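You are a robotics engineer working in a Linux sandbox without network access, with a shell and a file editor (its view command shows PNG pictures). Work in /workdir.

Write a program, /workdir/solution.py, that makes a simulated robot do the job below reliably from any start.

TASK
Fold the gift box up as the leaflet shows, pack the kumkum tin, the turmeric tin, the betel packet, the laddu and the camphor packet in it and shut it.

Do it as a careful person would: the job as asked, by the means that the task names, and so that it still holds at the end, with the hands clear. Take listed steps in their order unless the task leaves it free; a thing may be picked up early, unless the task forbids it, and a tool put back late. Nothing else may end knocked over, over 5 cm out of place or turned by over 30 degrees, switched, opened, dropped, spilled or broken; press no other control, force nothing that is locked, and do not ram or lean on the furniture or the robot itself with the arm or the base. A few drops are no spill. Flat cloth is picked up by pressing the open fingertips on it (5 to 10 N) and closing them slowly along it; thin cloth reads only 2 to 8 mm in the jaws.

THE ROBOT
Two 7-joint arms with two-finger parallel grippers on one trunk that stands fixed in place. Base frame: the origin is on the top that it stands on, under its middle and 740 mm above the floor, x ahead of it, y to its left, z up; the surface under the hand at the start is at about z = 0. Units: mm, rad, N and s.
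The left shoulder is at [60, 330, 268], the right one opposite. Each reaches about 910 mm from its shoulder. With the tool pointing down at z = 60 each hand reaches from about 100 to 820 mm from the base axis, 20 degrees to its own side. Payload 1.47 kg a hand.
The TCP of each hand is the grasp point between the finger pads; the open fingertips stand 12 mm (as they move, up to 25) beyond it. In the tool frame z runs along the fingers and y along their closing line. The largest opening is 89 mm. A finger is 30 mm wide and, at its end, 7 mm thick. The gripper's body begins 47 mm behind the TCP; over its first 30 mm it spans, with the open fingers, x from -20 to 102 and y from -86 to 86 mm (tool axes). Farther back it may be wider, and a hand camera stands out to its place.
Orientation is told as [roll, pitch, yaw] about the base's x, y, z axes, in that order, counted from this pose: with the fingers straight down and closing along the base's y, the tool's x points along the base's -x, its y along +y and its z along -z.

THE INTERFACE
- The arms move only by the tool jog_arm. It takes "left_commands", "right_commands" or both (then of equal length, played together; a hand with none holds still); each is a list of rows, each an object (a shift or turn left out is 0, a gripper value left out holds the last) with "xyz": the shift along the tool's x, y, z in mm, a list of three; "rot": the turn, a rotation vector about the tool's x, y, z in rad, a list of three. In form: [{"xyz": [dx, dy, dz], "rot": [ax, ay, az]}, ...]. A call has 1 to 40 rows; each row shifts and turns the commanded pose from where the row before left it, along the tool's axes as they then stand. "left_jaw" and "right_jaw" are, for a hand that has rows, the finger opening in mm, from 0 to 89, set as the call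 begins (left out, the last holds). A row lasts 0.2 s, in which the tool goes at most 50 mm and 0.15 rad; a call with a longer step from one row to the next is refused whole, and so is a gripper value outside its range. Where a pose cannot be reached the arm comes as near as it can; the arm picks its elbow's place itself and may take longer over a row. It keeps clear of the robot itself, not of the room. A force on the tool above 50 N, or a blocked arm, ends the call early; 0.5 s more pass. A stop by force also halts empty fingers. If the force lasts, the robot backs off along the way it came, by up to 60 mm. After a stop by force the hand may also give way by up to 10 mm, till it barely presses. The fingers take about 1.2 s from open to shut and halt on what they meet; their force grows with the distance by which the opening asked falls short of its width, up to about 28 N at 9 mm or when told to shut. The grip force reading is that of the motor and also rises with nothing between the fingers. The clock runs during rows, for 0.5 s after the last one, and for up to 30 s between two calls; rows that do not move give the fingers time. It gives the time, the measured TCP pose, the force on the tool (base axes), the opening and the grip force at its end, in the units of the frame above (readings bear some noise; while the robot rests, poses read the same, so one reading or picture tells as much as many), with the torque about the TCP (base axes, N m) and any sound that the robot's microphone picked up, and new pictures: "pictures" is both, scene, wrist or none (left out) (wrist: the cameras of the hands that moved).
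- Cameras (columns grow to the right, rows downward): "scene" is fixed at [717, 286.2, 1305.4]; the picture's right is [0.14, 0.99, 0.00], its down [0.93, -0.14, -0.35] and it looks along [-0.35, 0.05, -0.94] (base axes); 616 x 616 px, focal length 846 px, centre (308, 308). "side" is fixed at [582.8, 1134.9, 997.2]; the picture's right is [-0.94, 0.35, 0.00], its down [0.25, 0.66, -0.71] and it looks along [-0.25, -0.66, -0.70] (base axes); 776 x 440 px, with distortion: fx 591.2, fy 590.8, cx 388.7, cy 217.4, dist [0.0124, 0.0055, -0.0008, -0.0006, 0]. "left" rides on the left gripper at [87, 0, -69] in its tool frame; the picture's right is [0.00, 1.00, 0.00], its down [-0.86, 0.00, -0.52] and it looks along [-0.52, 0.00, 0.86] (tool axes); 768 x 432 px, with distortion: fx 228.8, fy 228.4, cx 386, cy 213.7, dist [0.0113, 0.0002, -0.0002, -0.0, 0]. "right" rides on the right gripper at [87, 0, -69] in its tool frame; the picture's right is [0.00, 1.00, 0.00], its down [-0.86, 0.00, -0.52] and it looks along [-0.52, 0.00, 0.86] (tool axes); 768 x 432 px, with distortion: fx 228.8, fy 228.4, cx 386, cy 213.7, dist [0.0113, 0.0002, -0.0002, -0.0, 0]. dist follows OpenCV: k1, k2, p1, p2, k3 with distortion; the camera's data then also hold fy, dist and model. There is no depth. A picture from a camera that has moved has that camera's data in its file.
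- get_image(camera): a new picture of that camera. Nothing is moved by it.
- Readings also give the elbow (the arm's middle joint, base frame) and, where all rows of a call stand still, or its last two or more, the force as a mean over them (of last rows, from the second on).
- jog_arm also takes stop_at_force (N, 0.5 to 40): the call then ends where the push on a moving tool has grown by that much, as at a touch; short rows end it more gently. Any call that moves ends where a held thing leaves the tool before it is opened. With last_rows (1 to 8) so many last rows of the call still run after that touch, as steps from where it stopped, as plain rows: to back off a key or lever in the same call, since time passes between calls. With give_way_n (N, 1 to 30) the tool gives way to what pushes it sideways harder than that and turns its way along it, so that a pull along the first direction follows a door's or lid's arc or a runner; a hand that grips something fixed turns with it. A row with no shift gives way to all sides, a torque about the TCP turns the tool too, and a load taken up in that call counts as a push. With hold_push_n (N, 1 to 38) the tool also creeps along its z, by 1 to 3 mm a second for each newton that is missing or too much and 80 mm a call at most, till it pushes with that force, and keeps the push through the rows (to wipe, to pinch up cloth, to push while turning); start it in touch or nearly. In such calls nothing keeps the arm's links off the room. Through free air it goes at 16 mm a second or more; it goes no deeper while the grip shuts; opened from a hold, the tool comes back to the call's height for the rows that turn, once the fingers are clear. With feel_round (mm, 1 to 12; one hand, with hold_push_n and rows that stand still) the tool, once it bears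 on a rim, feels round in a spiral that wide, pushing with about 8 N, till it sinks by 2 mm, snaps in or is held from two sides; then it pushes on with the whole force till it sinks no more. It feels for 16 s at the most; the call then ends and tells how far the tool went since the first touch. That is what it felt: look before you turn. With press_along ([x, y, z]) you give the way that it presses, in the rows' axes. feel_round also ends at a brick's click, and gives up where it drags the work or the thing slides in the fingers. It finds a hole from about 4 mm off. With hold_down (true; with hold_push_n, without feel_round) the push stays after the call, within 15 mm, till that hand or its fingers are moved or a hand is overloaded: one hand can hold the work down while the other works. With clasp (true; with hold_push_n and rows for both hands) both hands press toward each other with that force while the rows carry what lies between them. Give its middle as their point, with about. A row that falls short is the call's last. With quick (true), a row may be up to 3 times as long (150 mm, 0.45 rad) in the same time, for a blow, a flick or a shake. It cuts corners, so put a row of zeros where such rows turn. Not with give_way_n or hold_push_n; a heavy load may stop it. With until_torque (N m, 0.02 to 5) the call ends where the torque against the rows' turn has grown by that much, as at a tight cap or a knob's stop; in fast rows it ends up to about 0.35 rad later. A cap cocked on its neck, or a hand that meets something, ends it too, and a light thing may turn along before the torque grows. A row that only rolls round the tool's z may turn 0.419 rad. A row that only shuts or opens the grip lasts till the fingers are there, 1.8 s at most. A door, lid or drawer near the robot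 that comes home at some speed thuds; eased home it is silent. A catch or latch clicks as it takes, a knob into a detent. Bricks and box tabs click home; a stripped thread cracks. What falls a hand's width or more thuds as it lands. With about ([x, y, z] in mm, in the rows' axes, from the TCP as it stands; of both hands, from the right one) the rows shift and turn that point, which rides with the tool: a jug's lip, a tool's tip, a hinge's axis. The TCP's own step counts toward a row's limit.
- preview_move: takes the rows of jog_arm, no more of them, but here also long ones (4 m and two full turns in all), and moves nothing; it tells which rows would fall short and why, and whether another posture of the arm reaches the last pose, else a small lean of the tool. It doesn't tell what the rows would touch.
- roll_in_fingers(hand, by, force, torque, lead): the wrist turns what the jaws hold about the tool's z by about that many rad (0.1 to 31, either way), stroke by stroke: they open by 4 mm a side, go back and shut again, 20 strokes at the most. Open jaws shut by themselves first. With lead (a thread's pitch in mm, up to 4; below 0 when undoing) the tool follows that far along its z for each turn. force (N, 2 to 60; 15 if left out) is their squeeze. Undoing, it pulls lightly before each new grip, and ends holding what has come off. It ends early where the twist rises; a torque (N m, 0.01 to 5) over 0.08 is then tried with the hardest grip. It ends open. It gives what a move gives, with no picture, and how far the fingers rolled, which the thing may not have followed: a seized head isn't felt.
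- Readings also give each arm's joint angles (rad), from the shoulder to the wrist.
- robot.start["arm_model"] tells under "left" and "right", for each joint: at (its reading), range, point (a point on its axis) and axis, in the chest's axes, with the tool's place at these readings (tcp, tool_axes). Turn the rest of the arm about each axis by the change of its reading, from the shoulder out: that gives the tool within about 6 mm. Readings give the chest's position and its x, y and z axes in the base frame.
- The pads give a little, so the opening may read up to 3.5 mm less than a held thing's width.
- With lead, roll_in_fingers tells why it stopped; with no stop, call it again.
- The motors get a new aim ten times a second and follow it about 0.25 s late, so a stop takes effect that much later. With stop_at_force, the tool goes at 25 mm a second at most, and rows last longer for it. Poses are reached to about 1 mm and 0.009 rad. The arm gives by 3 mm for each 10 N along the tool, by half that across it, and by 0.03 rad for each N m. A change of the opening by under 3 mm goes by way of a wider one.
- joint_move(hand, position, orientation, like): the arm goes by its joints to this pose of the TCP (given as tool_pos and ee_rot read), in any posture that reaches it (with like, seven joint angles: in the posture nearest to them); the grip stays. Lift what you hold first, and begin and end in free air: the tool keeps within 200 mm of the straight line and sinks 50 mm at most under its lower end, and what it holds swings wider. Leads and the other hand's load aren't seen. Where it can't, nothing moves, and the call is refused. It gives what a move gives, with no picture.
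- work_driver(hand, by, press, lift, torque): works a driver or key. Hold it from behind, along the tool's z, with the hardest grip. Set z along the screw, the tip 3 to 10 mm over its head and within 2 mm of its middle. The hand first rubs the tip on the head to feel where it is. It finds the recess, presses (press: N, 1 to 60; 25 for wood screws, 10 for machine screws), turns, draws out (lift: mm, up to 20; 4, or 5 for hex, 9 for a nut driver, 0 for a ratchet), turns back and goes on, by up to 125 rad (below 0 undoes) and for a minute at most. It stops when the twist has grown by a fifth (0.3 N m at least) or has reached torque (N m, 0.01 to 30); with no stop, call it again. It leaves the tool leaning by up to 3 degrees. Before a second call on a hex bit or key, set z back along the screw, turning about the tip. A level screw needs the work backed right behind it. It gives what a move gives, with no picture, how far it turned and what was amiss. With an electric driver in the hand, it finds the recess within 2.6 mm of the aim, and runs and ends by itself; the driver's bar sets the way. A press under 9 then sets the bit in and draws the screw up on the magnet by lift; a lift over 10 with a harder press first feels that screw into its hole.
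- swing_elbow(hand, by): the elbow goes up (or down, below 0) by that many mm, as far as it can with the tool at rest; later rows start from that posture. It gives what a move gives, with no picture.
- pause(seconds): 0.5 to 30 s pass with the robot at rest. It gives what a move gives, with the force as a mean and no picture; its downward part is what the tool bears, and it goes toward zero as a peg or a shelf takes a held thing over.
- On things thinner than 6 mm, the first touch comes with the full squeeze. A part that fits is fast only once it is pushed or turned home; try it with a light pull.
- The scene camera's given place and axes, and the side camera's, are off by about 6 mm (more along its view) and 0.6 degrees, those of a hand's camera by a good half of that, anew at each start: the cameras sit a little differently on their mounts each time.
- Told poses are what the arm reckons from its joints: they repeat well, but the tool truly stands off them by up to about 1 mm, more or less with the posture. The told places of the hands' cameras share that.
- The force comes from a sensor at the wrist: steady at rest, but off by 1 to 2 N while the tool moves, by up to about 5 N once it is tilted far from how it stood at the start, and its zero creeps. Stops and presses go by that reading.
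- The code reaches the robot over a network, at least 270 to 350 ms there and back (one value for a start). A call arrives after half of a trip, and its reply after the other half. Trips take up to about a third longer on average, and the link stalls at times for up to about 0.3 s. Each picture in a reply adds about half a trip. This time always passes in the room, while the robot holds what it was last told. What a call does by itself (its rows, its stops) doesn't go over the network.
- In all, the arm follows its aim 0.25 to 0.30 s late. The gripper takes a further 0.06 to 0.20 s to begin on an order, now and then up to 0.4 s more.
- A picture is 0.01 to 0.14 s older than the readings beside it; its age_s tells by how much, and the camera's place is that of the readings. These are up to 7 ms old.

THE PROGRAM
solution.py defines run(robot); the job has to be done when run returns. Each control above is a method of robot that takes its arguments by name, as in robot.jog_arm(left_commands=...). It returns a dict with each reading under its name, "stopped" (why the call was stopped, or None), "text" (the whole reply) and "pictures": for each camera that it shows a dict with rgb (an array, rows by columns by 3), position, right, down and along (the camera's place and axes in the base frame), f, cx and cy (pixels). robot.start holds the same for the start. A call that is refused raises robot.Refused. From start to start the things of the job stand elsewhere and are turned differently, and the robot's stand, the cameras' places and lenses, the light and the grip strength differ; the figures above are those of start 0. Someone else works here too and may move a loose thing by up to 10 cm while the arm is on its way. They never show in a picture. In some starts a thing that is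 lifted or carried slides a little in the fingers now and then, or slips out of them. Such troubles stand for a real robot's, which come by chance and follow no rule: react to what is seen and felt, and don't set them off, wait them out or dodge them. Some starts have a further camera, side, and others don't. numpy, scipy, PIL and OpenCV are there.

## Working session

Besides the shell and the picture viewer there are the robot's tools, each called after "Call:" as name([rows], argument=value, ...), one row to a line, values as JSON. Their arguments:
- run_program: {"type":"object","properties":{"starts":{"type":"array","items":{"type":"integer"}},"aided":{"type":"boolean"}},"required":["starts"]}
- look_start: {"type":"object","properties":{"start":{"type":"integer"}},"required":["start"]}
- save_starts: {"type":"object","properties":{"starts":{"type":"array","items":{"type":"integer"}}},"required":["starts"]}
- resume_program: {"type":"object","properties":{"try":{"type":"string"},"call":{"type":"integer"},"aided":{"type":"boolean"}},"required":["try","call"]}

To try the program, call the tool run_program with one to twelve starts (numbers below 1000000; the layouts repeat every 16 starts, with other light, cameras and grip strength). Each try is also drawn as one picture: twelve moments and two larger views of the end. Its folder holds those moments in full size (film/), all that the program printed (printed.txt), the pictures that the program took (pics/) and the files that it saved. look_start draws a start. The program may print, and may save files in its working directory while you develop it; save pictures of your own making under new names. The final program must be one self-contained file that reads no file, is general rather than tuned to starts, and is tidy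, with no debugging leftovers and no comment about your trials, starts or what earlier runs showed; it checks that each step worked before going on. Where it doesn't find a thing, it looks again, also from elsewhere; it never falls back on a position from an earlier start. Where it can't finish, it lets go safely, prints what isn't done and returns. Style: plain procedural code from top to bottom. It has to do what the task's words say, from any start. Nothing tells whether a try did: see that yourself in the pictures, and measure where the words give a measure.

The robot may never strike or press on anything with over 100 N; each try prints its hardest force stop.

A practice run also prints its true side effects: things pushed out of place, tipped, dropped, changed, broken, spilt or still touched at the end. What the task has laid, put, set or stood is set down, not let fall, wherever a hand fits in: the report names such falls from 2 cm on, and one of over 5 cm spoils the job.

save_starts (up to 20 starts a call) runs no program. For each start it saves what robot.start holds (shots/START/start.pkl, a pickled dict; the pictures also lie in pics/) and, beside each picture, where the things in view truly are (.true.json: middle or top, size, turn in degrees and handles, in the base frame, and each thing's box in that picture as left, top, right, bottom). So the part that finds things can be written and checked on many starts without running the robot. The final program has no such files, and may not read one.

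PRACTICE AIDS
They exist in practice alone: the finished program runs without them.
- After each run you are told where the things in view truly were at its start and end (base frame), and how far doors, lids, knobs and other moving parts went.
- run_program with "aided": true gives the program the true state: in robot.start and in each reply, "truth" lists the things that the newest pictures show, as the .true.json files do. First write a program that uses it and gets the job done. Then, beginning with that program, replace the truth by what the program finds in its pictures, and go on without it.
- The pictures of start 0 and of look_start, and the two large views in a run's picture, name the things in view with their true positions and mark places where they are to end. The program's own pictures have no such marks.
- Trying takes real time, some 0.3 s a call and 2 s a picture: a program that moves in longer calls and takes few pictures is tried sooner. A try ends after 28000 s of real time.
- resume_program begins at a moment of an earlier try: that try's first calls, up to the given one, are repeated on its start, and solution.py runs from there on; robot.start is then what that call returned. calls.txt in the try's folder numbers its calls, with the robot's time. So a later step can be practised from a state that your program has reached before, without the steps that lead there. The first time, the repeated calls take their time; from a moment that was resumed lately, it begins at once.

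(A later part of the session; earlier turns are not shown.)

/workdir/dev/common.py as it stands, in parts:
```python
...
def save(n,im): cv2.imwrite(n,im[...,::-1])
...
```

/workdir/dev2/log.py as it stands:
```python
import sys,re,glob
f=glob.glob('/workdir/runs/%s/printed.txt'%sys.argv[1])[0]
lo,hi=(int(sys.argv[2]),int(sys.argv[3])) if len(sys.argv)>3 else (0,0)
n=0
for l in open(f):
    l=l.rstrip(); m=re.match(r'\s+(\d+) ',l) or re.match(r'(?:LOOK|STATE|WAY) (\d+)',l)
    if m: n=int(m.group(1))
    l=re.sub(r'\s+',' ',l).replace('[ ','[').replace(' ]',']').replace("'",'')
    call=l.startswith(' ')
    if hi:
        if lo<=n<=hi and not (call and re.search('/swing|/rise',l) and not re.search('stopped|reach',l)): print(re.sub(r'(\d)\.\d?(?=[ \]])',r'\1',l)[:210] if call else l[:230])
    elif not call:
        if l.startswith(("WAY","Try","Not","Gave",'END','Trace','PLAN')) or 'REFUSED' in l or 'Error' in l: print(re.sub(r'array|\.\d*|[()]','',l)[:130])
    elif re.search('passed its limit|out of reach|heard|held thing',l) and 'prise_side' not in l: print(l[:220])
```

View /workdir/runs/109_start116/film.png

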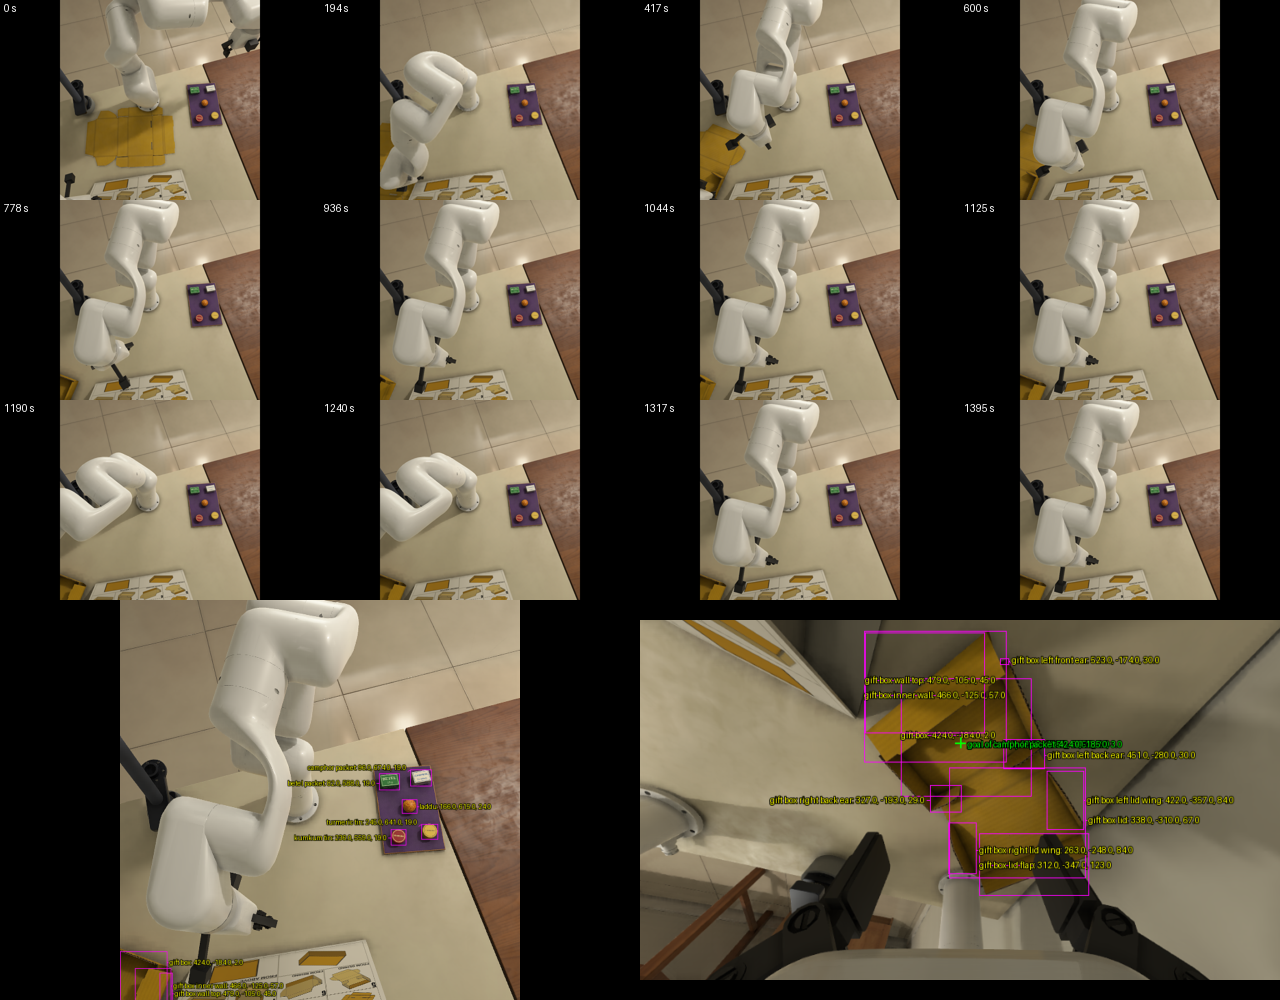

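```bash
cd /workdir; python3 dev2/log.py 109_start122 168 300 | cut -c1-260
```

```text
 168 316s r tip_forward/let_go tip [101 -38 13] F [-0 0 -0] w 40 g 0.0
LOOK 171 [s, r] [536.7 -615.9 -73.3] share 0.91 hits 116 cpu 0.4 fr=25 s+=83 e++=85 e+-=85 s-=86 e-+=85 e--=83
STATE 171 318s
PLAN lift 0 room -44 cpu 2.1 (right, side, 1, -1, 35, array([536.7, -615.9, -73.3]), array([251.7, -405.9, 61.7]))
PLAN lift 260 room 32 cpu 5.3 (right, side, 1, 1, 65, array([536.7, -615.9, -73.3]), array([371.7, 44.1, 84.2]))
LOOK 174 [s, r] [536.3 -615.3 -73.4] share 0.88 hits 119 cpu 0.2 fr=25 s+=88 e++=85 e+-=85 s-=86 e-+=85 e--=85
 175 331s r move_box/pinch_side tip [106 0 75] F [0 0 -0] w 41 g 0.1
 176 332s r move_box/pinch_side tip [106 0 17] F [0 0 -0] w 41 g 0.1
 177 334s r pinch_side/pinch tip [101 -0 18] F [-0 0 -0] w 2 g 24.8
 178 343s r prepare/move_box tip [-284 -148 277] F [-0 0 -0] w 2 g 24 ELBOW -52 -35 j [-12 -45 -0 142 0 83 -22]
 179 350s r prepare/move_box tip [-697 78 269] F [1 1 -1] w 2 g 25 stopped in row 32 (right hand): the force on the tool passed ELBOW 49 54 j [47 8 0 97 3 71 -61]
 180 359s r prepare/move_box tip [-190 -253 281] F [-0 0 -0] w 2 g 25.5
 181 366s r prepare/move_box tip [101 0 18] F [0 1 0] w 2 g 24.9
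 182 367s l do_steps/free_hands tip [-813 50 328] F [1 0 -0] w 88 g 0.0
 183 368s l do_steps/free_hands tip [-813 50 328] F [1 0 -0] w 88 g 0.1
 184 370s r do_steps/free_hands tip [100 0 17] F [-0 0 -0] w 28 g 0.7
 185 371s r do_steps/free_hands tip [100 0 115] F [0 0 -0] w 28 g 0.0
Trying again, as the right hand stopped short: stopped in row 32 (right hand): the force on the tool passed its limit at 50 N (the readings are from after the stop) (hand on the other arm); the commanded pose is now the measured o
LOOK 188 [s, l, r] [536.6 -611.2 -74.4] share 0.66 hits 99 cpu 7.9 fr=26 s+=83 e++=85 e+-=85 s-=83 e-+=85 e--=84
LOOK 193 [s, l, r] [537.9 -610.9 -74.1] share 0.77 hits 143 cpu 2.5 fr=19 s+=83 e++=85 e+-=85 s-=87 e-+=85 e--=85
STATE 193 386s
PLAN lift 0 room -37 cpu 2.1 (right, side, -1, -1, 34, array([537.9, -610.9, -74.1]), array([252.9, -430.9, 68.4]))
PLAN lift 260 room 38 cpu 5.2 (right, side, -1, 1, 66, array([537.9, -610.9, -74.1]), array([357.9, 19.1, 90.9]))
LOOK 197 [s, r] [537.1 -611.3 285.7] share 0.67 hits 151 cpu 1.8 fr=26 s+=83 e++=85 e+-=85 s-=86 e-+=85 e--=85
 198 406s r move_box/pinch_side tip [-107 0 75] F [-0 0 -0] w 42 g 0.2
 199 408s r move_box/pinch_side tip [-106 0 17] F [-0 0 -0] w 42 g 0.1
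 200 410s r pinch_side/pinch tip [-101 0 18] F [0 1 0] w 2 g 24.9
 201 418s r prepare/move_box tip [-483 -128 278] F [0 0 -1] w 2 g 25 ELBOW -121 -102 j [34 -42 -0 140 -0 82 26]
 202 427s r prepare/move_box tip [-557 -29 206] F [-0 0 -0] w 2 g 25 ELBOW -70 -28 j [40 -16 -0 132 0 63 -141]
 203 430s r prepare/move_box tip [-558 -29 18] F [0 0 0] w 2 g 24.7
 204 432s r move_box/let_go tip [-101 0 17] F [0 -0 -0] w 36 g 0.0
LOOK 207 [s, r] [362.6 19.2 91.2] share 0.59 hits 88 cpu 1.9 fr=22 s+=82 e++=85 e+-=85 s-=86 e-+=85 e--=85
LOOK 210 [s, r] [359.9 17.4 90.3] share 0.56 hits 101 cpu 1.4 fr=23 s+=83 e++=85 e+-=85 s-=83 e-+=85 e--=85
WAY 210 fold_front room 39 {hand: right, dislike: 0, s: -1}
 214 453s l fold_front/press_down tip [34 35 8] F [-1 0 -0] w 43 g 0.0
 215 455s l press_down/touch_down tip [34 34 3] F [-0 0 0] w 43 g 0 stopped in row 7 (left hand): the force on the tool changed
 216 457s l fold_front/press_down tip [33 34 2] F [1 2 13] w 44 g 2.9
 217 458s l fold_front/press_down tip [33 34 2] F [3 8 25] w 46 g 6.5
LOOK 219 [s, r] [360.4 17.1 90.2] share 0.67 hits 84 cpu 1.5 fr=23 s+=83 e++=85 e+-=85 s-=83 e-+=85 e--=85
 220 462s r fold_front/roll_front tip [-60 -191 109] F [0 -0 -0] w 0 g 22.5
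 221 464s r fold_front/roll_front tip [-59 -192 19] F [0 -0 -0] w 0 g 22.8
 222 467s r fold_front/roll_front tip [-60 -179 19] F [-0 0 -0] w 0 g 22 stopped in row 9 (right hand): the force on the tool changed
 223 472s r fold_front/roll_front tip [-58 -27 65] F [-0 -0 7] w 0 g 22.6
 224 474s r fold_front/roll_front tip [-55 -23 63] F [-2 0 7] w 0 g 22 stopped in row 9 (right hand): the force on the tool passed
 225 476s r do_steps/free_hands tip [-55 -23 62] F [-1 0 7] w 0 g 23.1
 226 477s r do_steps/free_hands tip [-55 -23 110] F [0 -0 -1] w 0 g 22.8
 227 479s l do_steps/free_hands tip [32 34 7] F [-0 0 0] w 68 g 0.0
 228 481s l do_steps/free_hands tip [32 34 119] F [-1 0 0] w 68 g 0.1
Trying again, as the right hand stopped short: stopped in row 9 (right hand): the force on the tool passed its limit at 60 N (the readings are from after the stop); the commanded pose is now the measured one.
LOOK 231 [s, l, r] [340.1 11.2 86.7] share 0.60 hits 202 cpu 9.3 fr=49 to=21 in=18 s+=83 e++=85 e+-=85 s-=81 e-+=85 e--=85
LOOK 237 [s, l, r] [340.7 15.9 87.5] share 0.62 hits 236 cpu 7.7 fr=51 to=20 in=16 s+=82 e++=85 e+-=85 s-=83 e-+=85 e--=85
LOOK 242 [s, l, r] [339.9 13.9 87.6] share 0.63 hits 247 cpu 8.2 fr=50 to=21 in=18 s+=81 e++=85 e+-=85 s-=82 e-+=86 e--=85
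STATE 242 512s
PLAN lift 0 room 20 cpu 3.4 (right, side, -1, -1, 3, array([339.9, 13.9, 87.6]), array([369.9, 13.9, 87.6]))
LOOK 245 [s, r] [340.7 12.9 87.9] share 0.72 hits 145 cpu 0.7 fr=51 to=21 in=18 s+=83 e++=85 e+-=85 s-=83 e-+=85 e--=85
 246 531s r move_box/pinch_side tip [-107 -0 75] F [0 -0 -0] w 42 g 0.1
 247 532s r move_box/pinch_side tip [-106 0 17] F [0 -0 -0] w 42 g 0.1
 248 534s r pinch_side/pinch tip [-101 0 18] F [-0 -0 2] w 2 g 25.0
 249 536s r prepare/move_box tip [-99 -28 18] F [-0 0 2] w 2 g 24.9
 250 538s r move_box/let_go tip [-101 0 17] F [0 -0 -0] w 36 g 0.0
LOOK 253 [s, r] [371.2 13.8 87.8] share 0.76 hits 168 cpu 0.5 fr=49 to=22 in=19 s+=82 e++=85 e+-=86 s-=85 e-+=85 e--=85
LOOK 256 [s, r] [370.2 12. 87.5] share 0.84 hits 225 cpu 0.5 fr=50 to=21 in=20 s+=83 e++=85 e+-=85 s-=83 e-+=85 e--=85
WAY 256 fold_front room 21 {hand: right, dislike: 12, s: -1}
 260 553s l fold_front/press_down tip [34 35 7] F [-0 0 0] w 43 g 0.0
 261 555s l press_down/touch_down tip [34 35 2] F [-1 -0 0] w 43 g 0 stopped in row 6 (left hand): the force on the tool changed
 262 556s l fold_front/press_down tip [33 34 2] F [1 3 13] w 44 g 2.9
 263 558s l fold_front/press_down tip [33 34 2] F [3 8 25] w 46 g 6.2
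LOOK 265 [s, r] [371.4 11.2 87.6] share 0.87 hits 208 cpu 0.3 fr=50 to=19 in=20 s+=83 e++=85 e+-=85 s-=83 e-+=85 e--=85
 266 560s r fold_front/roll_front tip [-59 -161 110] F [0 -0 -0] w 0 g 12.0
 267 562s r fold_front/roll_front tip [-59 -161 66] F [0 -0 0] w 0 g 22.3
 268 565s r fold_front/roll_front tip [-60 -141 66] F [0 -0 -0] w 0 g 22.5
 269 570s r fold_front/roll_front tip [-60 -27 65] F [-0 -2 7] w 0 g 22.2
 270 572s r fold_front/roll_front tip [-59 -22 56] F [-1 0 5] w 0 g 21 stopped in row 10 (right hand): the force on the tool passed
 271 574s r do_steps/free_hands tip [-59 -22 56] F [-1 0 5] w 0 g 22.1
 272 575s r do_steps/free_hands tip [-59 -21 153] F [-0 -0 -1] w 0 g 22.7
 273 577s l do_steps/free_hands tip [33 33 6] F [-1 0 0] w 68 g 0.1
 274 578s l do_steps/free_hands tip [34 34 159] F [-0 1 -0] w 68 g 0.0
Trying again, as the right hand stopped short: stopped in row 10 (right hand): the force on the tool passed its limit at 62 N (the readings are from after the stop); the commanded pose is now the measured one.
LOOK 277 [s, l, r] [375.8 10.7 87.3] share 0.66 hits 264 cpu 10.0 fr=53 to=23 in=36 s+=83 e++=85 e+-=85 s-=85 e-+=85 e--=85
LOOK 283 [s, l, r] [373.1 13.6 87.6] share 0.76 hits 344 cpu 2.5 fr=48 to=52 s+=78 e++=85 e+-=85 s-=83 e-+=85 e--=85
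STATE 283 597s
PLAN lift 0 room 18 cpu 3.5 (right, side, -1, -1, 5, array([373.1, 13.6, 87.6]), array([343.1, 28.6, 57.6]))
LOOK 287 [s, r] [372.9 10.7 87.8] share 0.83 hits 194 cpu 0.5 fr=50 to=51 s+=83 e++=85 e+-=86 s-=87 e-+=85 e--=85
 288 612s r move_box/pinch_side tip [-107 -0 75] F [0 -0 -0] w 41 g 0.5
 289 614s r move_box/pinch_side tip [-107 -0 18] F [0 -0 -0] w 41 g 0.1
 290 616s r pinch_side/pinch tip [-102 -0 18] F [0 -0 0] w 2 g 24.8
 291 618s r prepare/move_box tip [-71 80 18] F [-0 -1 1] w 2 g 25.2
 292 620s r move_box/let_go tip [-101 -1 19] F [0 -0 -0] w 36 g 0.1
LOOK 295 [s, r] [343.9 28.3 57.7] share 0.80 hits 213 cpu 0.5 fr=48 to=53 s+=82 e++=85 e+-=85 s-=85 e-+=85 e--=85
```

View /workdir/runs/109_start122/film.png

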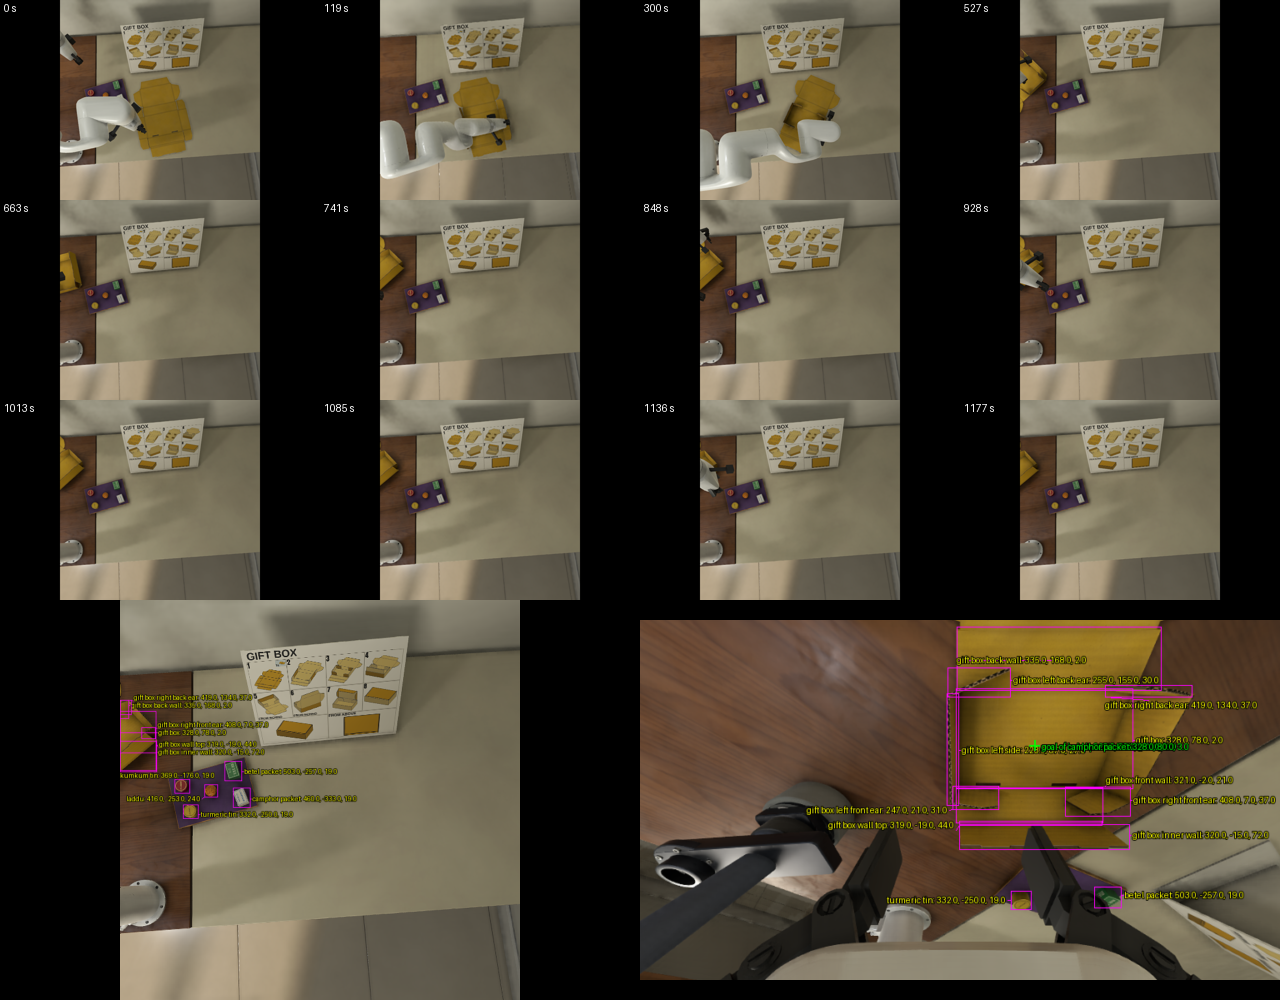

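```bash
cd /workdir; ls runs/109_start122/pics/*.png | awk -F/ '{print $4}' | tr '\n' ' ' | grep -o "[12][0-9][0-9]_[a-z]*.png" | tr '\n' ' '; grep -n "^ *224 \|^ *270 " runs/109_start122/printed.txt | cut -c1-400; python3 dev2/log.py 109_start122 108 168 | grep LOOK | cut -c1-200
```

```text
101_scene.png 102_right.png 110_scene.png 111_right.png 113_scene.png 114_right.png 131_scene.png 132_right.png 134_scene.png 135_right.png 144_scene.png 145_right.png 148_scene.png 149_right.png 158_scene.png 159_right.png 161_scene.png 162_right.png 171_scene.png 172_right.png 174_scene.png 175_right.png 184_scene.png 185_right.png 187_scene.png 188_right.png 197_scene.png 198_right.png 200_scene.png 201_right.png 215_scene.png 216_left.png 217_right.png 220_scene.png 221_left.png 222_right.png 225_scene.png 226_right.png 236_scene.png 237_right.png 239_scene.png 240_right.png 248_scene.png 249_right.png 259_scene.png 260_left.png 261_right.png 265_scene.png 266_left.png 267_right.png 270_scene.png 271_left.png 272_right.png 274_scene.png 275_right.png 282_scene.png 283_right.png 285_scene.png 286_right.png 294_scene.png 295_right.png 219:  224 474s r fold_front/roll_front tip [-55.4 -23.5  63. ] F [-2.4  0.9  7.6] w 0.0 g 22.5 stopped in row 9 (right hand): the force on the tool passed 
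259:  270 572s r fold_front/roll_front tip [-59.  -22.3  56.9] F [-1.1  0.7  5.7] w 0.0 g 21.9 stopped in row 10 (right hand): the force on the tool passed
LOOK 110 [s, r] [522. -611.4 289.7] share 0.91 hits 104 cpu 0.9 s+=84 e++=-7 e+-=-7 s-=86 e-+=-13 e--=-7
LOOK 113 [s, r] [522.1 -611.7 289.8] share 0.88 hits 101 cpu 0.3 s+=84 e++=-8 e+-=-7 s-=85 e-+=-13 e--=-9
LOOK 122 [s, r] [538.7 -616.6 -78.1] share 0.95 hits 187 cpu 0.4 s+=86 e++=-5 e+-=83 s-=86 e-+=-12 e--=-10
LOOK 126 [s, r] [538.4 -617.1 -78.2] share 0.93 hits 167 cpu 0.2 s+=86 e++=-5 e+-=85 s-=87 e-+=-9 e--=-10
LOOK 135 [s, r] [529.5 -611.5 -83.7] share 0.91 hits 164 cpu 0.4 s+=87 e++=-5 e+-=85 s-=88 e-+=83 e--=-8
LOOK 138 [s, r] [527.4 -612.2 -84.] share 0.86 hits 191 cpu 0.2 s+=86 e++=-5 e+-=85 s-=88 e-+=85 e--=-8
LOOK 147 [s, r] [539.6 -604.5 -77.8] share 0.86 hits 160 cpu 0.4 s+=87 e++=-5 e+-=85 s-=87 e-+=85 e--=85
LOOK 150 [s, r] [538.1 -604.6 -77.7] share 0.92 hits 111 cpu 0.2 s+=83 e++=-5 e+-=85 s-=83 e-+=85 e--=85
LOOK 159 [s, r] [534. -614.4 -73.1] share 0.93 hits 171 cpu 0.4 s+=84 e++=83 e+-=85 s-=85 e-+=85 e--=85
LOOK 162 [s, r] [534.8 -614.9 -73.4] share 0.89 hits 115 cpu 0.3 s+=83 e++=85 e+-=85 s-=86 e-+=85 e--=84
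```

```bash
cd /workdir; python3 - <<'E'
from PIL import Image
d='runs/109_start122/pics/'
fs=['201_right','226_right','240_right','249_right','260_left','295_right']
out=Image.new('RGB',(1536,432*3))
for i,f in enumerate(fs): out.paste(Image.open(d+f+'.png').convert('RGB'),(768*(i%2),432*(i//2)))
out.save('/tmp/v.png')
E
cat src/e_plan.py src/c_arm.py
```

```text
# ---------------------------------------------------------------- where the box can be worked on

BOTH = (1, -1)
ENOUGH, ROOMY, TOO_TIGHT = 10, 35, -25  # leeways
CELL = np.array([15, 15, 7.5])
SETBACK = 12  # the leeway that a way loses each time it fails
REGRIP, CARRY_HEIGHT = 500, 260  # a new grip is worth 500 mm of sliding
POSTS, POST_RADII = np.array([*BASE.values(), (0, 0, 0)]), np.array([65, 65, 55])
OVER_GIFTS = 55  # from this height on, the lid may hang over the board
PRESSING_SPAN = 270  # an arm that is folded tighter than this cannot draw along under pressure
FLOOR_RESTS = rectangle(-70, 70, -55, 70)


def way(hand, poses, other_poses=None, rests=(), lifts=None, dislike=0, **choices):
    """One way to do a step.

    It has the hand's key poses in the box frame, the other hand's at the same moments, points that need table
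    under them, and the area (x0, x1, y0, y1) in which card is lifted.
    """
    keys = {hand: np.array(poses)}
    if other_poses is not None:
        keys[OTHER[hand]] = np.array(other_poses)
    name = (hand, keys[hand][0].tobytes(), len(poses))
    return SimpleNamespace(hand=hand, keys=keys, rests=[(x, y, 0) for x, y in [*FLOOR_RESTS, *rests]], lifts=lifts,
                           name=name, dislike=dislike + SETBACK * job.setbacks.count(name), **choices)


def way_leeway(choice, spots):
    """The least room that a way has, with the box at each of the spots."""
    boxes = placed(spots)
    least = on_table(carried(boxes, choice.rests)) + 30
    if choice.lifts:
        posts = carried(np.linalg.inv(boxes), POSTS)[..., :2]
        gaps = np.linalg.norm(posts - np.clip(posts, choice.lifts[::2], choice.lifts[1::2]), axis=-1) - POST_RADII
        least = np.minimum(least, 2 * gaps.min(1) + ENOUGH)
    rolls = {hand: np.zeros(len(spots)) for hand in choice.keys}
    paths = {hand: np.array([raised(keys[0], travel_height()), *keys]) for hand, keys in choice.keys.items()}
    for k in range(len(paths[choice.hand])):
        live = np.flatnonzero(least > -60)
        rooms, arms = [least[live]], []
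        for hand, keys in paths.items():
            joints, span, balls = posture(hand, boxes[live] @ keys[k])
            rooms += [*margins(hand, joints, span, balls), above_board(balls) + ENOUGH]
            if k and keys[k, :3, 0] @ keys[k - 1, :3, 0] > 0.25:  # the wrist cannot roll through the end of its range
                rooms.append(np.where(np.abs(joints[:, 6] - rolls[hand][live]) > 180, -60, np.inf))
            rolls[hand][live] = joints[:, 6]
            arms.append(balls)
        if len(arms) == 2:
            rooms.append(gap_between(*arms, skip=len(HAND_BALLS)))
        least[live] = np.min(rooms, 0)
    return least - choice.dislike


def above_board(balls):
    """The gap between an arm and the board with what stands on it."""
    return ((np.abs(carried(np.linalg.inv(job.board), balls)) - (72, 112, 35)).max(-1) - RADII).min(-1)


def best_way(ways):
    """The way that suits the box's spot best, the one nearer to where the hands are if there is room, and its leeway."""
    rooms = np.array([way_leeway(choice, job.spot[None])[0] for choice in ways])
    effort = [np.abs(polar(choice.hand, placed(job.spot) @ choice.keys[choice.hand][0])
                     - polar(choice.hand, job.aims[choice.hand])) @ (1, 5, 1, 1, 1, 1) / 100 + choice.dislike for choice in ways]
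    best = np.argmax(np.minimum(rooms, ROOMY) - effort)
    return ways[best], rooms[best]


def box_gaps(spots):
    """At each spot: the box's gap to what would stop it, to the board, and from its flat parts to the robot's posts."""
    poses = placed(spots)

    def gaps(panels, points):
        mask = np.zeros((500, 500), np.uint8)
        for panel in filter(len, panels):
            cv2.fillPoly(mask, [np.int32(panel[:, :2] / 2 + 250.5)], 1)
        shape = 2 * (cv2.distanceTransform(1 - mask, cv2.DIST_L2, 5) - cv2.distanceTransform(mask, cv2.DIST_L2, 5))
        return sample(shape, (points[:, :2] - poses[:, None, :2, 3]) @ poses[:, :2, :2] / 2 + 250, 300.0)

    panels = panel_corners(job.folds)
    standing = panels[:1] + [panel for panel in panels if panel[:, 2].max() > 15]
    rims = [carried(pose, RIMS[name][0]) for name, pose in panel_poses(job.folds).items()]
    low = [points[points[:, 2] < OVER_GIFTS] for points in rims]
    firm = np.minimum(gaps(panels, job.leaflet_rim).min(1), (gaps(standing, POSTS) - POST_RADII).min(1))
    return firm, gaps(low, job.board_rim).min(1), (gaps(panels, POSTS) - POST_RADII).min(1)


def open_cells(lift, turning):
    """A grid of spots about the box's own: the spots it can pass, their places in the grid, and the box's gaps there."""
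    first, last = np.int32(((40, -850) - job.spot[:2]) / CELL[:2]), np.int32(((820, 850) - job.spot[:2]) / CELL[:2])
    cells = lattice(*[range(min(a, 0), max(b, 0) + 1) for a, b in zip(first, last)], np.arange(360 / CELL[2] if turning else 1))
    spots = job.spot + cells * CELL
    support = on_table(carried(placed(spots), [(x, y, 0) for x, y in FLOOR_RESTS]))
    cells, spots = [values[support >= min(-10, *support[~cells.any(1)] - 1)] for values in (cells, spots)]
    firm, board, posts = box_gaps(spots)
    firm = np.minimum(firm, posts) if lift else firm
    here = ~cells.any(1)
    off_board = board >= min(6, *board[here] - 2)
    keep = (firm >= min(6, *firm[here] - 2)) & (off_board | (lift > 0))
    return spots[keep], np.int32(cells[keep]), off_board[keep], np.minimum(firm, board)[keep], posts[keep]


def plan_move(ways, later, grips, lift):
    """Plans moves to a spot that suits one of the ways and, if it can, the later steps too.

    Gives the first move's grip, the spots that it passes, and the leeway at the end of all moves.
    The graph has a layer of spots for the box at rest and one for each grip.
    """
    spots, cells, off_board, gap, posts = open_cells(lift, grips[0].turns)
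    count, start = len(spots), np.flatnonzero(~cells.any(1))[0]
    cells = cells - cells.min(0) + (1, 1, 0)
    grid = np.full((*(cells.max(0)[:2] + 2), round(360 / CELL[2])), -1)
    grid[tuple(cells.T)] = np.arange(count)
    toll = 1 + np.clip(25 - gap, 0, 25) / 4 + np.clip(10 - posts, 0, 30) / 10
    steps = [(1, 0, 0), (0, 1, 0), (1, 1, 0), (1, -1, 0), (0, 0, 1), (1, 0, 1), (-1, 0, 1), (0, 1, 1), (0, -1, 1)]
    edges = []
    for layer, grip in enumerate(grips, 1):
        pose = grip.keys[grip.hand][-1]
        room = np.min([leeway(grip.hand, shift(Z * z) @ placed(spots) @ pose) for z in {0, lift}], 0)
        if grip.at == "floor":
            room = np.minimum(room, posture(grip.hand, placed(spots) @ pose)[1] - PRESSING_SPAN)
        usable, cost = np.append(room > 5, False), toll + np.clip(25 - room, 0, 25) / 8
        ends = np.flatnonzero(usable[:-1] & off_board)
        edges.append((ends, layer * count + ends, np.full(len(ends), REGRIP / 2 + 20 * grip.dislike)))
        for step in steps if grip.turns else steps[:4]:
            beside = grid[tuple(((cells + step) % grid.shape).T)]
            pairs = np.flatnonzero(usable[:-1] & usable[beside])
            edges.append((layer * count + pairs, layer * count + beside[pairs], CELL[0] * np.linalg.norm(step) * cost[pairs]))
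    tails, heads, lengths = map(np.concatenate, zip(*edges))
    graph = coo_matrix((lengths, (tails, heads)), ((len(grips) + 1) * count,) * 2).tocsr()
    effort, before = dijkstra(graph, directed=False, indices=start, return_predecessors=True)

    goals = np.argsort(effort[:count])[:np.isfinite(effort[:count]).sum()]
    goals = np.concatenate([goals[:2000], goals[2000::len(goals) // 5000 + 1]])
    room = np.max([way_leeway(choice, spots[goals]) for choice in ways], 0)
    score = effort[goals] + np.maximum(np.array([ENOUGH, ENOUGH + 10, ROOMY]) - room[:, None], 0) @ (120, 60, 15) + 150 * (toll[goals] - 1)
    shortlist = np.argsort(score)[:3000]
    for step in later:
        later_room = np.max([way_leeway(choice, spots[goals[shortlist]]) for choice in step], 0)
        score[shortlist] += 25 * np.clip(ENOUGH + 15 - later_room, 0, 85)
    best = shortlist[score[shortlist].argmin()]
    nodes = [goals[best]]
    while nodes[-1] != start:
        nodes.append(before[nodes[-1]])
    if len(nodes) == 1:
        return None, None, room[best]
    layers, route = np.divmod(nodes[-2::-1], count)
    route = spots[route[:np.argmin(layers)]]
    route[:, 2] = np.unwrap(route[:, 2], period=360)
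    route[1:-1] = (route[:-2] + route[1:-1] + route[2:]) / 3
    return grips[layers[0] - 1], route, room[best]


# ---------------------------------------------------------------- the arms and the room

BASE = {"left": np.array([60.0, 330.0, 0.0]), "right": np.array([60.0, -330.0, 0.0])}
SIGN = {"left": 1, "right": -1}
SHOULDER_Z, UPPER_ARM, FOREARM, WRIST_OFFSET, HAND_LENGTH = 268.0, 297.7, 351.2, 76.0, 247.0
UPPER_ARM_BEND, FOREARM_BEND = 10.16, 12.75

# Balls that cover a hand (tool frame) and then its arm, from the wrist to the shoulder.
HAND_BALLS = np.array([(0, 0, 8), (0, 42, -55), (0, -42, -55), (82, 0, -72), (0, 0, -110), (0, 0, -180), (0, 0, -247)])
RADII = np.array([16, 32, 32, 25, 46, 46, 50, 48, 48, 58, 60, 56, 66])
ELBOW_HOUSING = 80  # how far it stands out to the arm's outer side
TABLE_LENGTH = 1210  # from the brown side table to the wall


def fingertip(opening):
    """How far the fingertips stand beyond the TCP; they swing out as the jaws shut."""
    return np.sqrt(55 ** 2 - (opening / 2 - 8.9) ** 2) - 29.8


def aim(tip, facing, opening=0, lean=0, toward=(0, 0), flank=0):
    """The TCP's pose with the middle of the fingertips at tip and the camera on the facing side.

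    The hand leans toward a side. With flank, the point that far to that side of the middle is at tip instead.
    """
    toward, facing = unit(np.array([*toward, 0.0])), np.array([*facing, 0.0])
    along = unit(-cos(lean) * Z - sin(lean) * toward)
    facing = unit(facing - along * (facing @ along))
    pose = shift(tip - fingertip(opening) * along - flank * (cos(lean) * toward - sin(lean) * Z))
    pose[:3, :3] = np.stack([facing, np.cross(along, facing), along], 1)
    return pose


def posture(hand, poses):
    """The elbow-up joint angles for TCP poses, the wrist's distance from the shoulder, and the arm's balls."""
    facing, along = poses[..., :3, 0], poses[..., :3, 2]
    shoulder = BASE[hand] + SHOULDER_Z * Z
    knuckle = poses[..., :3, 3] - HAND_LENGTH * along - shoulder
    offset = roll_axis = unit(knuckle * (1, 1, 0))
    for _ in range(5):
        offset = unit(offset + unit(roll_axis - dot(roll_axis, along)[..., None] * along))
        wrist = knuckle - WRIST_OFFSET * offset
        outward, span = unit(wrist * (1, 1, 0)), np.linalg.norm(wrist, axis=-1)
        rise = np.arcsin(wrist[..., 2] / span)
        upper = np.degrees(rise + np.arccos(np.clip((UPPER_ARM ** 2 + span ** 2 - FOREARM ** 2) / (2 * UPPER_ARM * span), -1, 1)))
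        fore = np.degrees(rise - np.arccos(np.clip((FOREARM ** 2 + span ** 2 - UPPER_ARM ** 2) / (2 * FOREARM * span), -1, 1)))
        roll_axis = outward * cos(fore - FOREARM_BEND)[..., None] + Z * sin(fore - FOREARM_BEND)[..., None]

    def angle(a, b, axis):
        return np.degrees(np.arctan2(dot(np.cross(a, b), axis), dot(a, b)))

    lift = 90 - upper - UPPER_ARM_BEND
    joints = np.stack([
        -SIGN[hand] * heading(outward), lift, 0 * lift, 90 - fore + FOREARM_BEND - lift,
        SIGN[hand] * angle(np.cross(Z, outward), np.cross(offset, along), -roll_axis),
        np.degrees(np.arctan2(dot(roll_axis, offset), dot(roll_axis, along))),
        SIGN[hand] * angle(offset, facing, -along)], -1)
    elbow = UPPER_ARM * (outward * cos(upper)[..., None] + Z * sin(upper)[..., None])
    aside = SIGN[hand] * np.cross(Z, outward)
    # During rows the elbow sways aside to ease the wrist: most when it is behind the shoulder or the forearm is rolled far.
    forearm_roll, hand_roll, lift = joints[..., 4:5], joints[..., 6:], joints[..., 1:2]
    sway = (forearm_roll - hand_roll) * sin(lift) * np.where(lift < 0, -1.1, 0.5)
    sway += np.interp(forearm_roll, (-120, -70, 70, 120), (-110, 0, 0, 110))
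    housing, elbow = elbow + (ELBOW_HOUSING + np.maximum(sway, 0)) * aside, elbow + np.minimum(sway, 0) * aside
    arm = shoulder + np.stack([wrist, wrist - 170 * roll_axis, housing, elbow, elbow / 2, 0 * elbow], -2)
    return joints, span, np.concatenate([carried(poses, HAND_BALLS), arm], -2)


def note_board(spot):
    job.board, job.board_rim = placed(spot), carried(placed(spot), rim(BOARD, 25)[0])


def map_room(pictures, leaflet, board, box):
    """Notes the obstacles, where the table surely is, and where walls may be.

    The table spans all that stands on it. Walls may run behind the leaflet and along the table's ends,
    but only some way beyond the robot and the things of the job. The side table tells where one of them is.
    """
    note_board(board)
    sheet = rim(rectangle(-LEAFLET_WIDTH / 2, LEAFLET_WIDTH / 2, -LEAFLET_DEPTH / 2, LEAFLET_DEPTH / 2), 25)[0]
    job.leaflet, job.leaflet_rim = placed(leaflet), carried(placed(leaflet), sheet)
    blank = carried(placed(box), rim(rectangle(-90, 90, -140, 240), 25)[0])
    bearings = find_room_bearing(pictures[0], leaflet) + np.array([0, 90, 180, 270])
    job.room_axes = np.stack([cos(bearings), sin(bearings), 0 * bearings])
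    extents = [(np.array(points) @ job.room_axes).max(0) for points in (job.leaflet_rim, job.board_rim, blank, list(BASE.values()))]
    job.table = np.max(np.array(extents) + [[0], [0], [0], [30]], 0)
    job.walls = np.max(np.array(extents) + [[40] * 4, [200] * 4, [200] * 4, [200, 185, 230, 2000]], 0)
    if (seam := find_seam(pictures)) is not None:
        job.table[0], job.walls[0] = max(job.table[0], seam + TABLE_LENGTH - 60), max(job.table[0] + 60, seam + TABLE_LENGTH)


def on_table(points):
    """How far inside the table the outermost of the points lies."""
    return (job.table - points @ job.room_axes).min((-1, -2))


def margins(hand, joints, span, balls):
    """The arm's room in each posture, in mm: to the limits of its joints, to the robot, to the leaflet and to the walls."""
    limits = [640 - span, span - 145, 3 * (172 - np.abs(joints[..., 6])), 3 * (160 - np.abs(joints[..., 4])),
              3 * (165 - joints[..., 5]), 3 * (150 - np.abs(joints[..., 0])),
              np.maximum(3 * np.minimum(115 - np.abs(joints[..., 4]), joints[..., 5] - 7), 0)]
    own = np.linalg.norm(balls[..., :6, :2] - BASE[hand][:2], axis=-1) - RADII[:6] - 86
    other = np.linalg.norm(balls[..., :2] - BASE[OTHER[hand]][:2], axis=-1) - 75
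    shoulder = np.linalg.norm(balls - BASE[OTHER[hand]] - SHOULDER_Z * Z, axis=-1) - 112
    pole = np.linalg.norm(balls[..., :2], axis=-1) - 62
    u, v, z = np.moveaxis((balls - job.leaflet[:3, 3]) @ job.leaflet[:3, :3], -1, 0)
    ahead = -(v + LEAFLET_DEPTH / 2) * cos(LEAFLET_TILT) + z * sin(LEAFLET_TILT)
    sheet = np.max([np.abs(u) - LEAFLET_WIDTH / 2, ahead, z - LEAFLET_HEIGHT], 0)
    walls = (job.walls - balls @ job.room_axes).min(-1)
    robot = np.minimum(own.min(-1), (np.min([other, shoulder, pole], 0) - RADII).min(-1))
    return np.array([np.min(limits, 0), robot, (sheet - RADII).min(-1), (walls - RADII).min(-1)])


def leeway(hand, poses):
    return margins(hand, *posture(hand, poses)).min(0)


def gap_between(balls, other_balls, skip=0):
    """The least gap between two arms; the first skip balls of the one are not held against those of the other."""
    gaps = np.linalg.norm(balls[..., :, None, :] - other_balls[..., None, :, :], axis=-1) - RADII[:, None] - RADII
    gaps[..., :skip, :skip] = np.inf
    return gaps.min((-1, -2))
```

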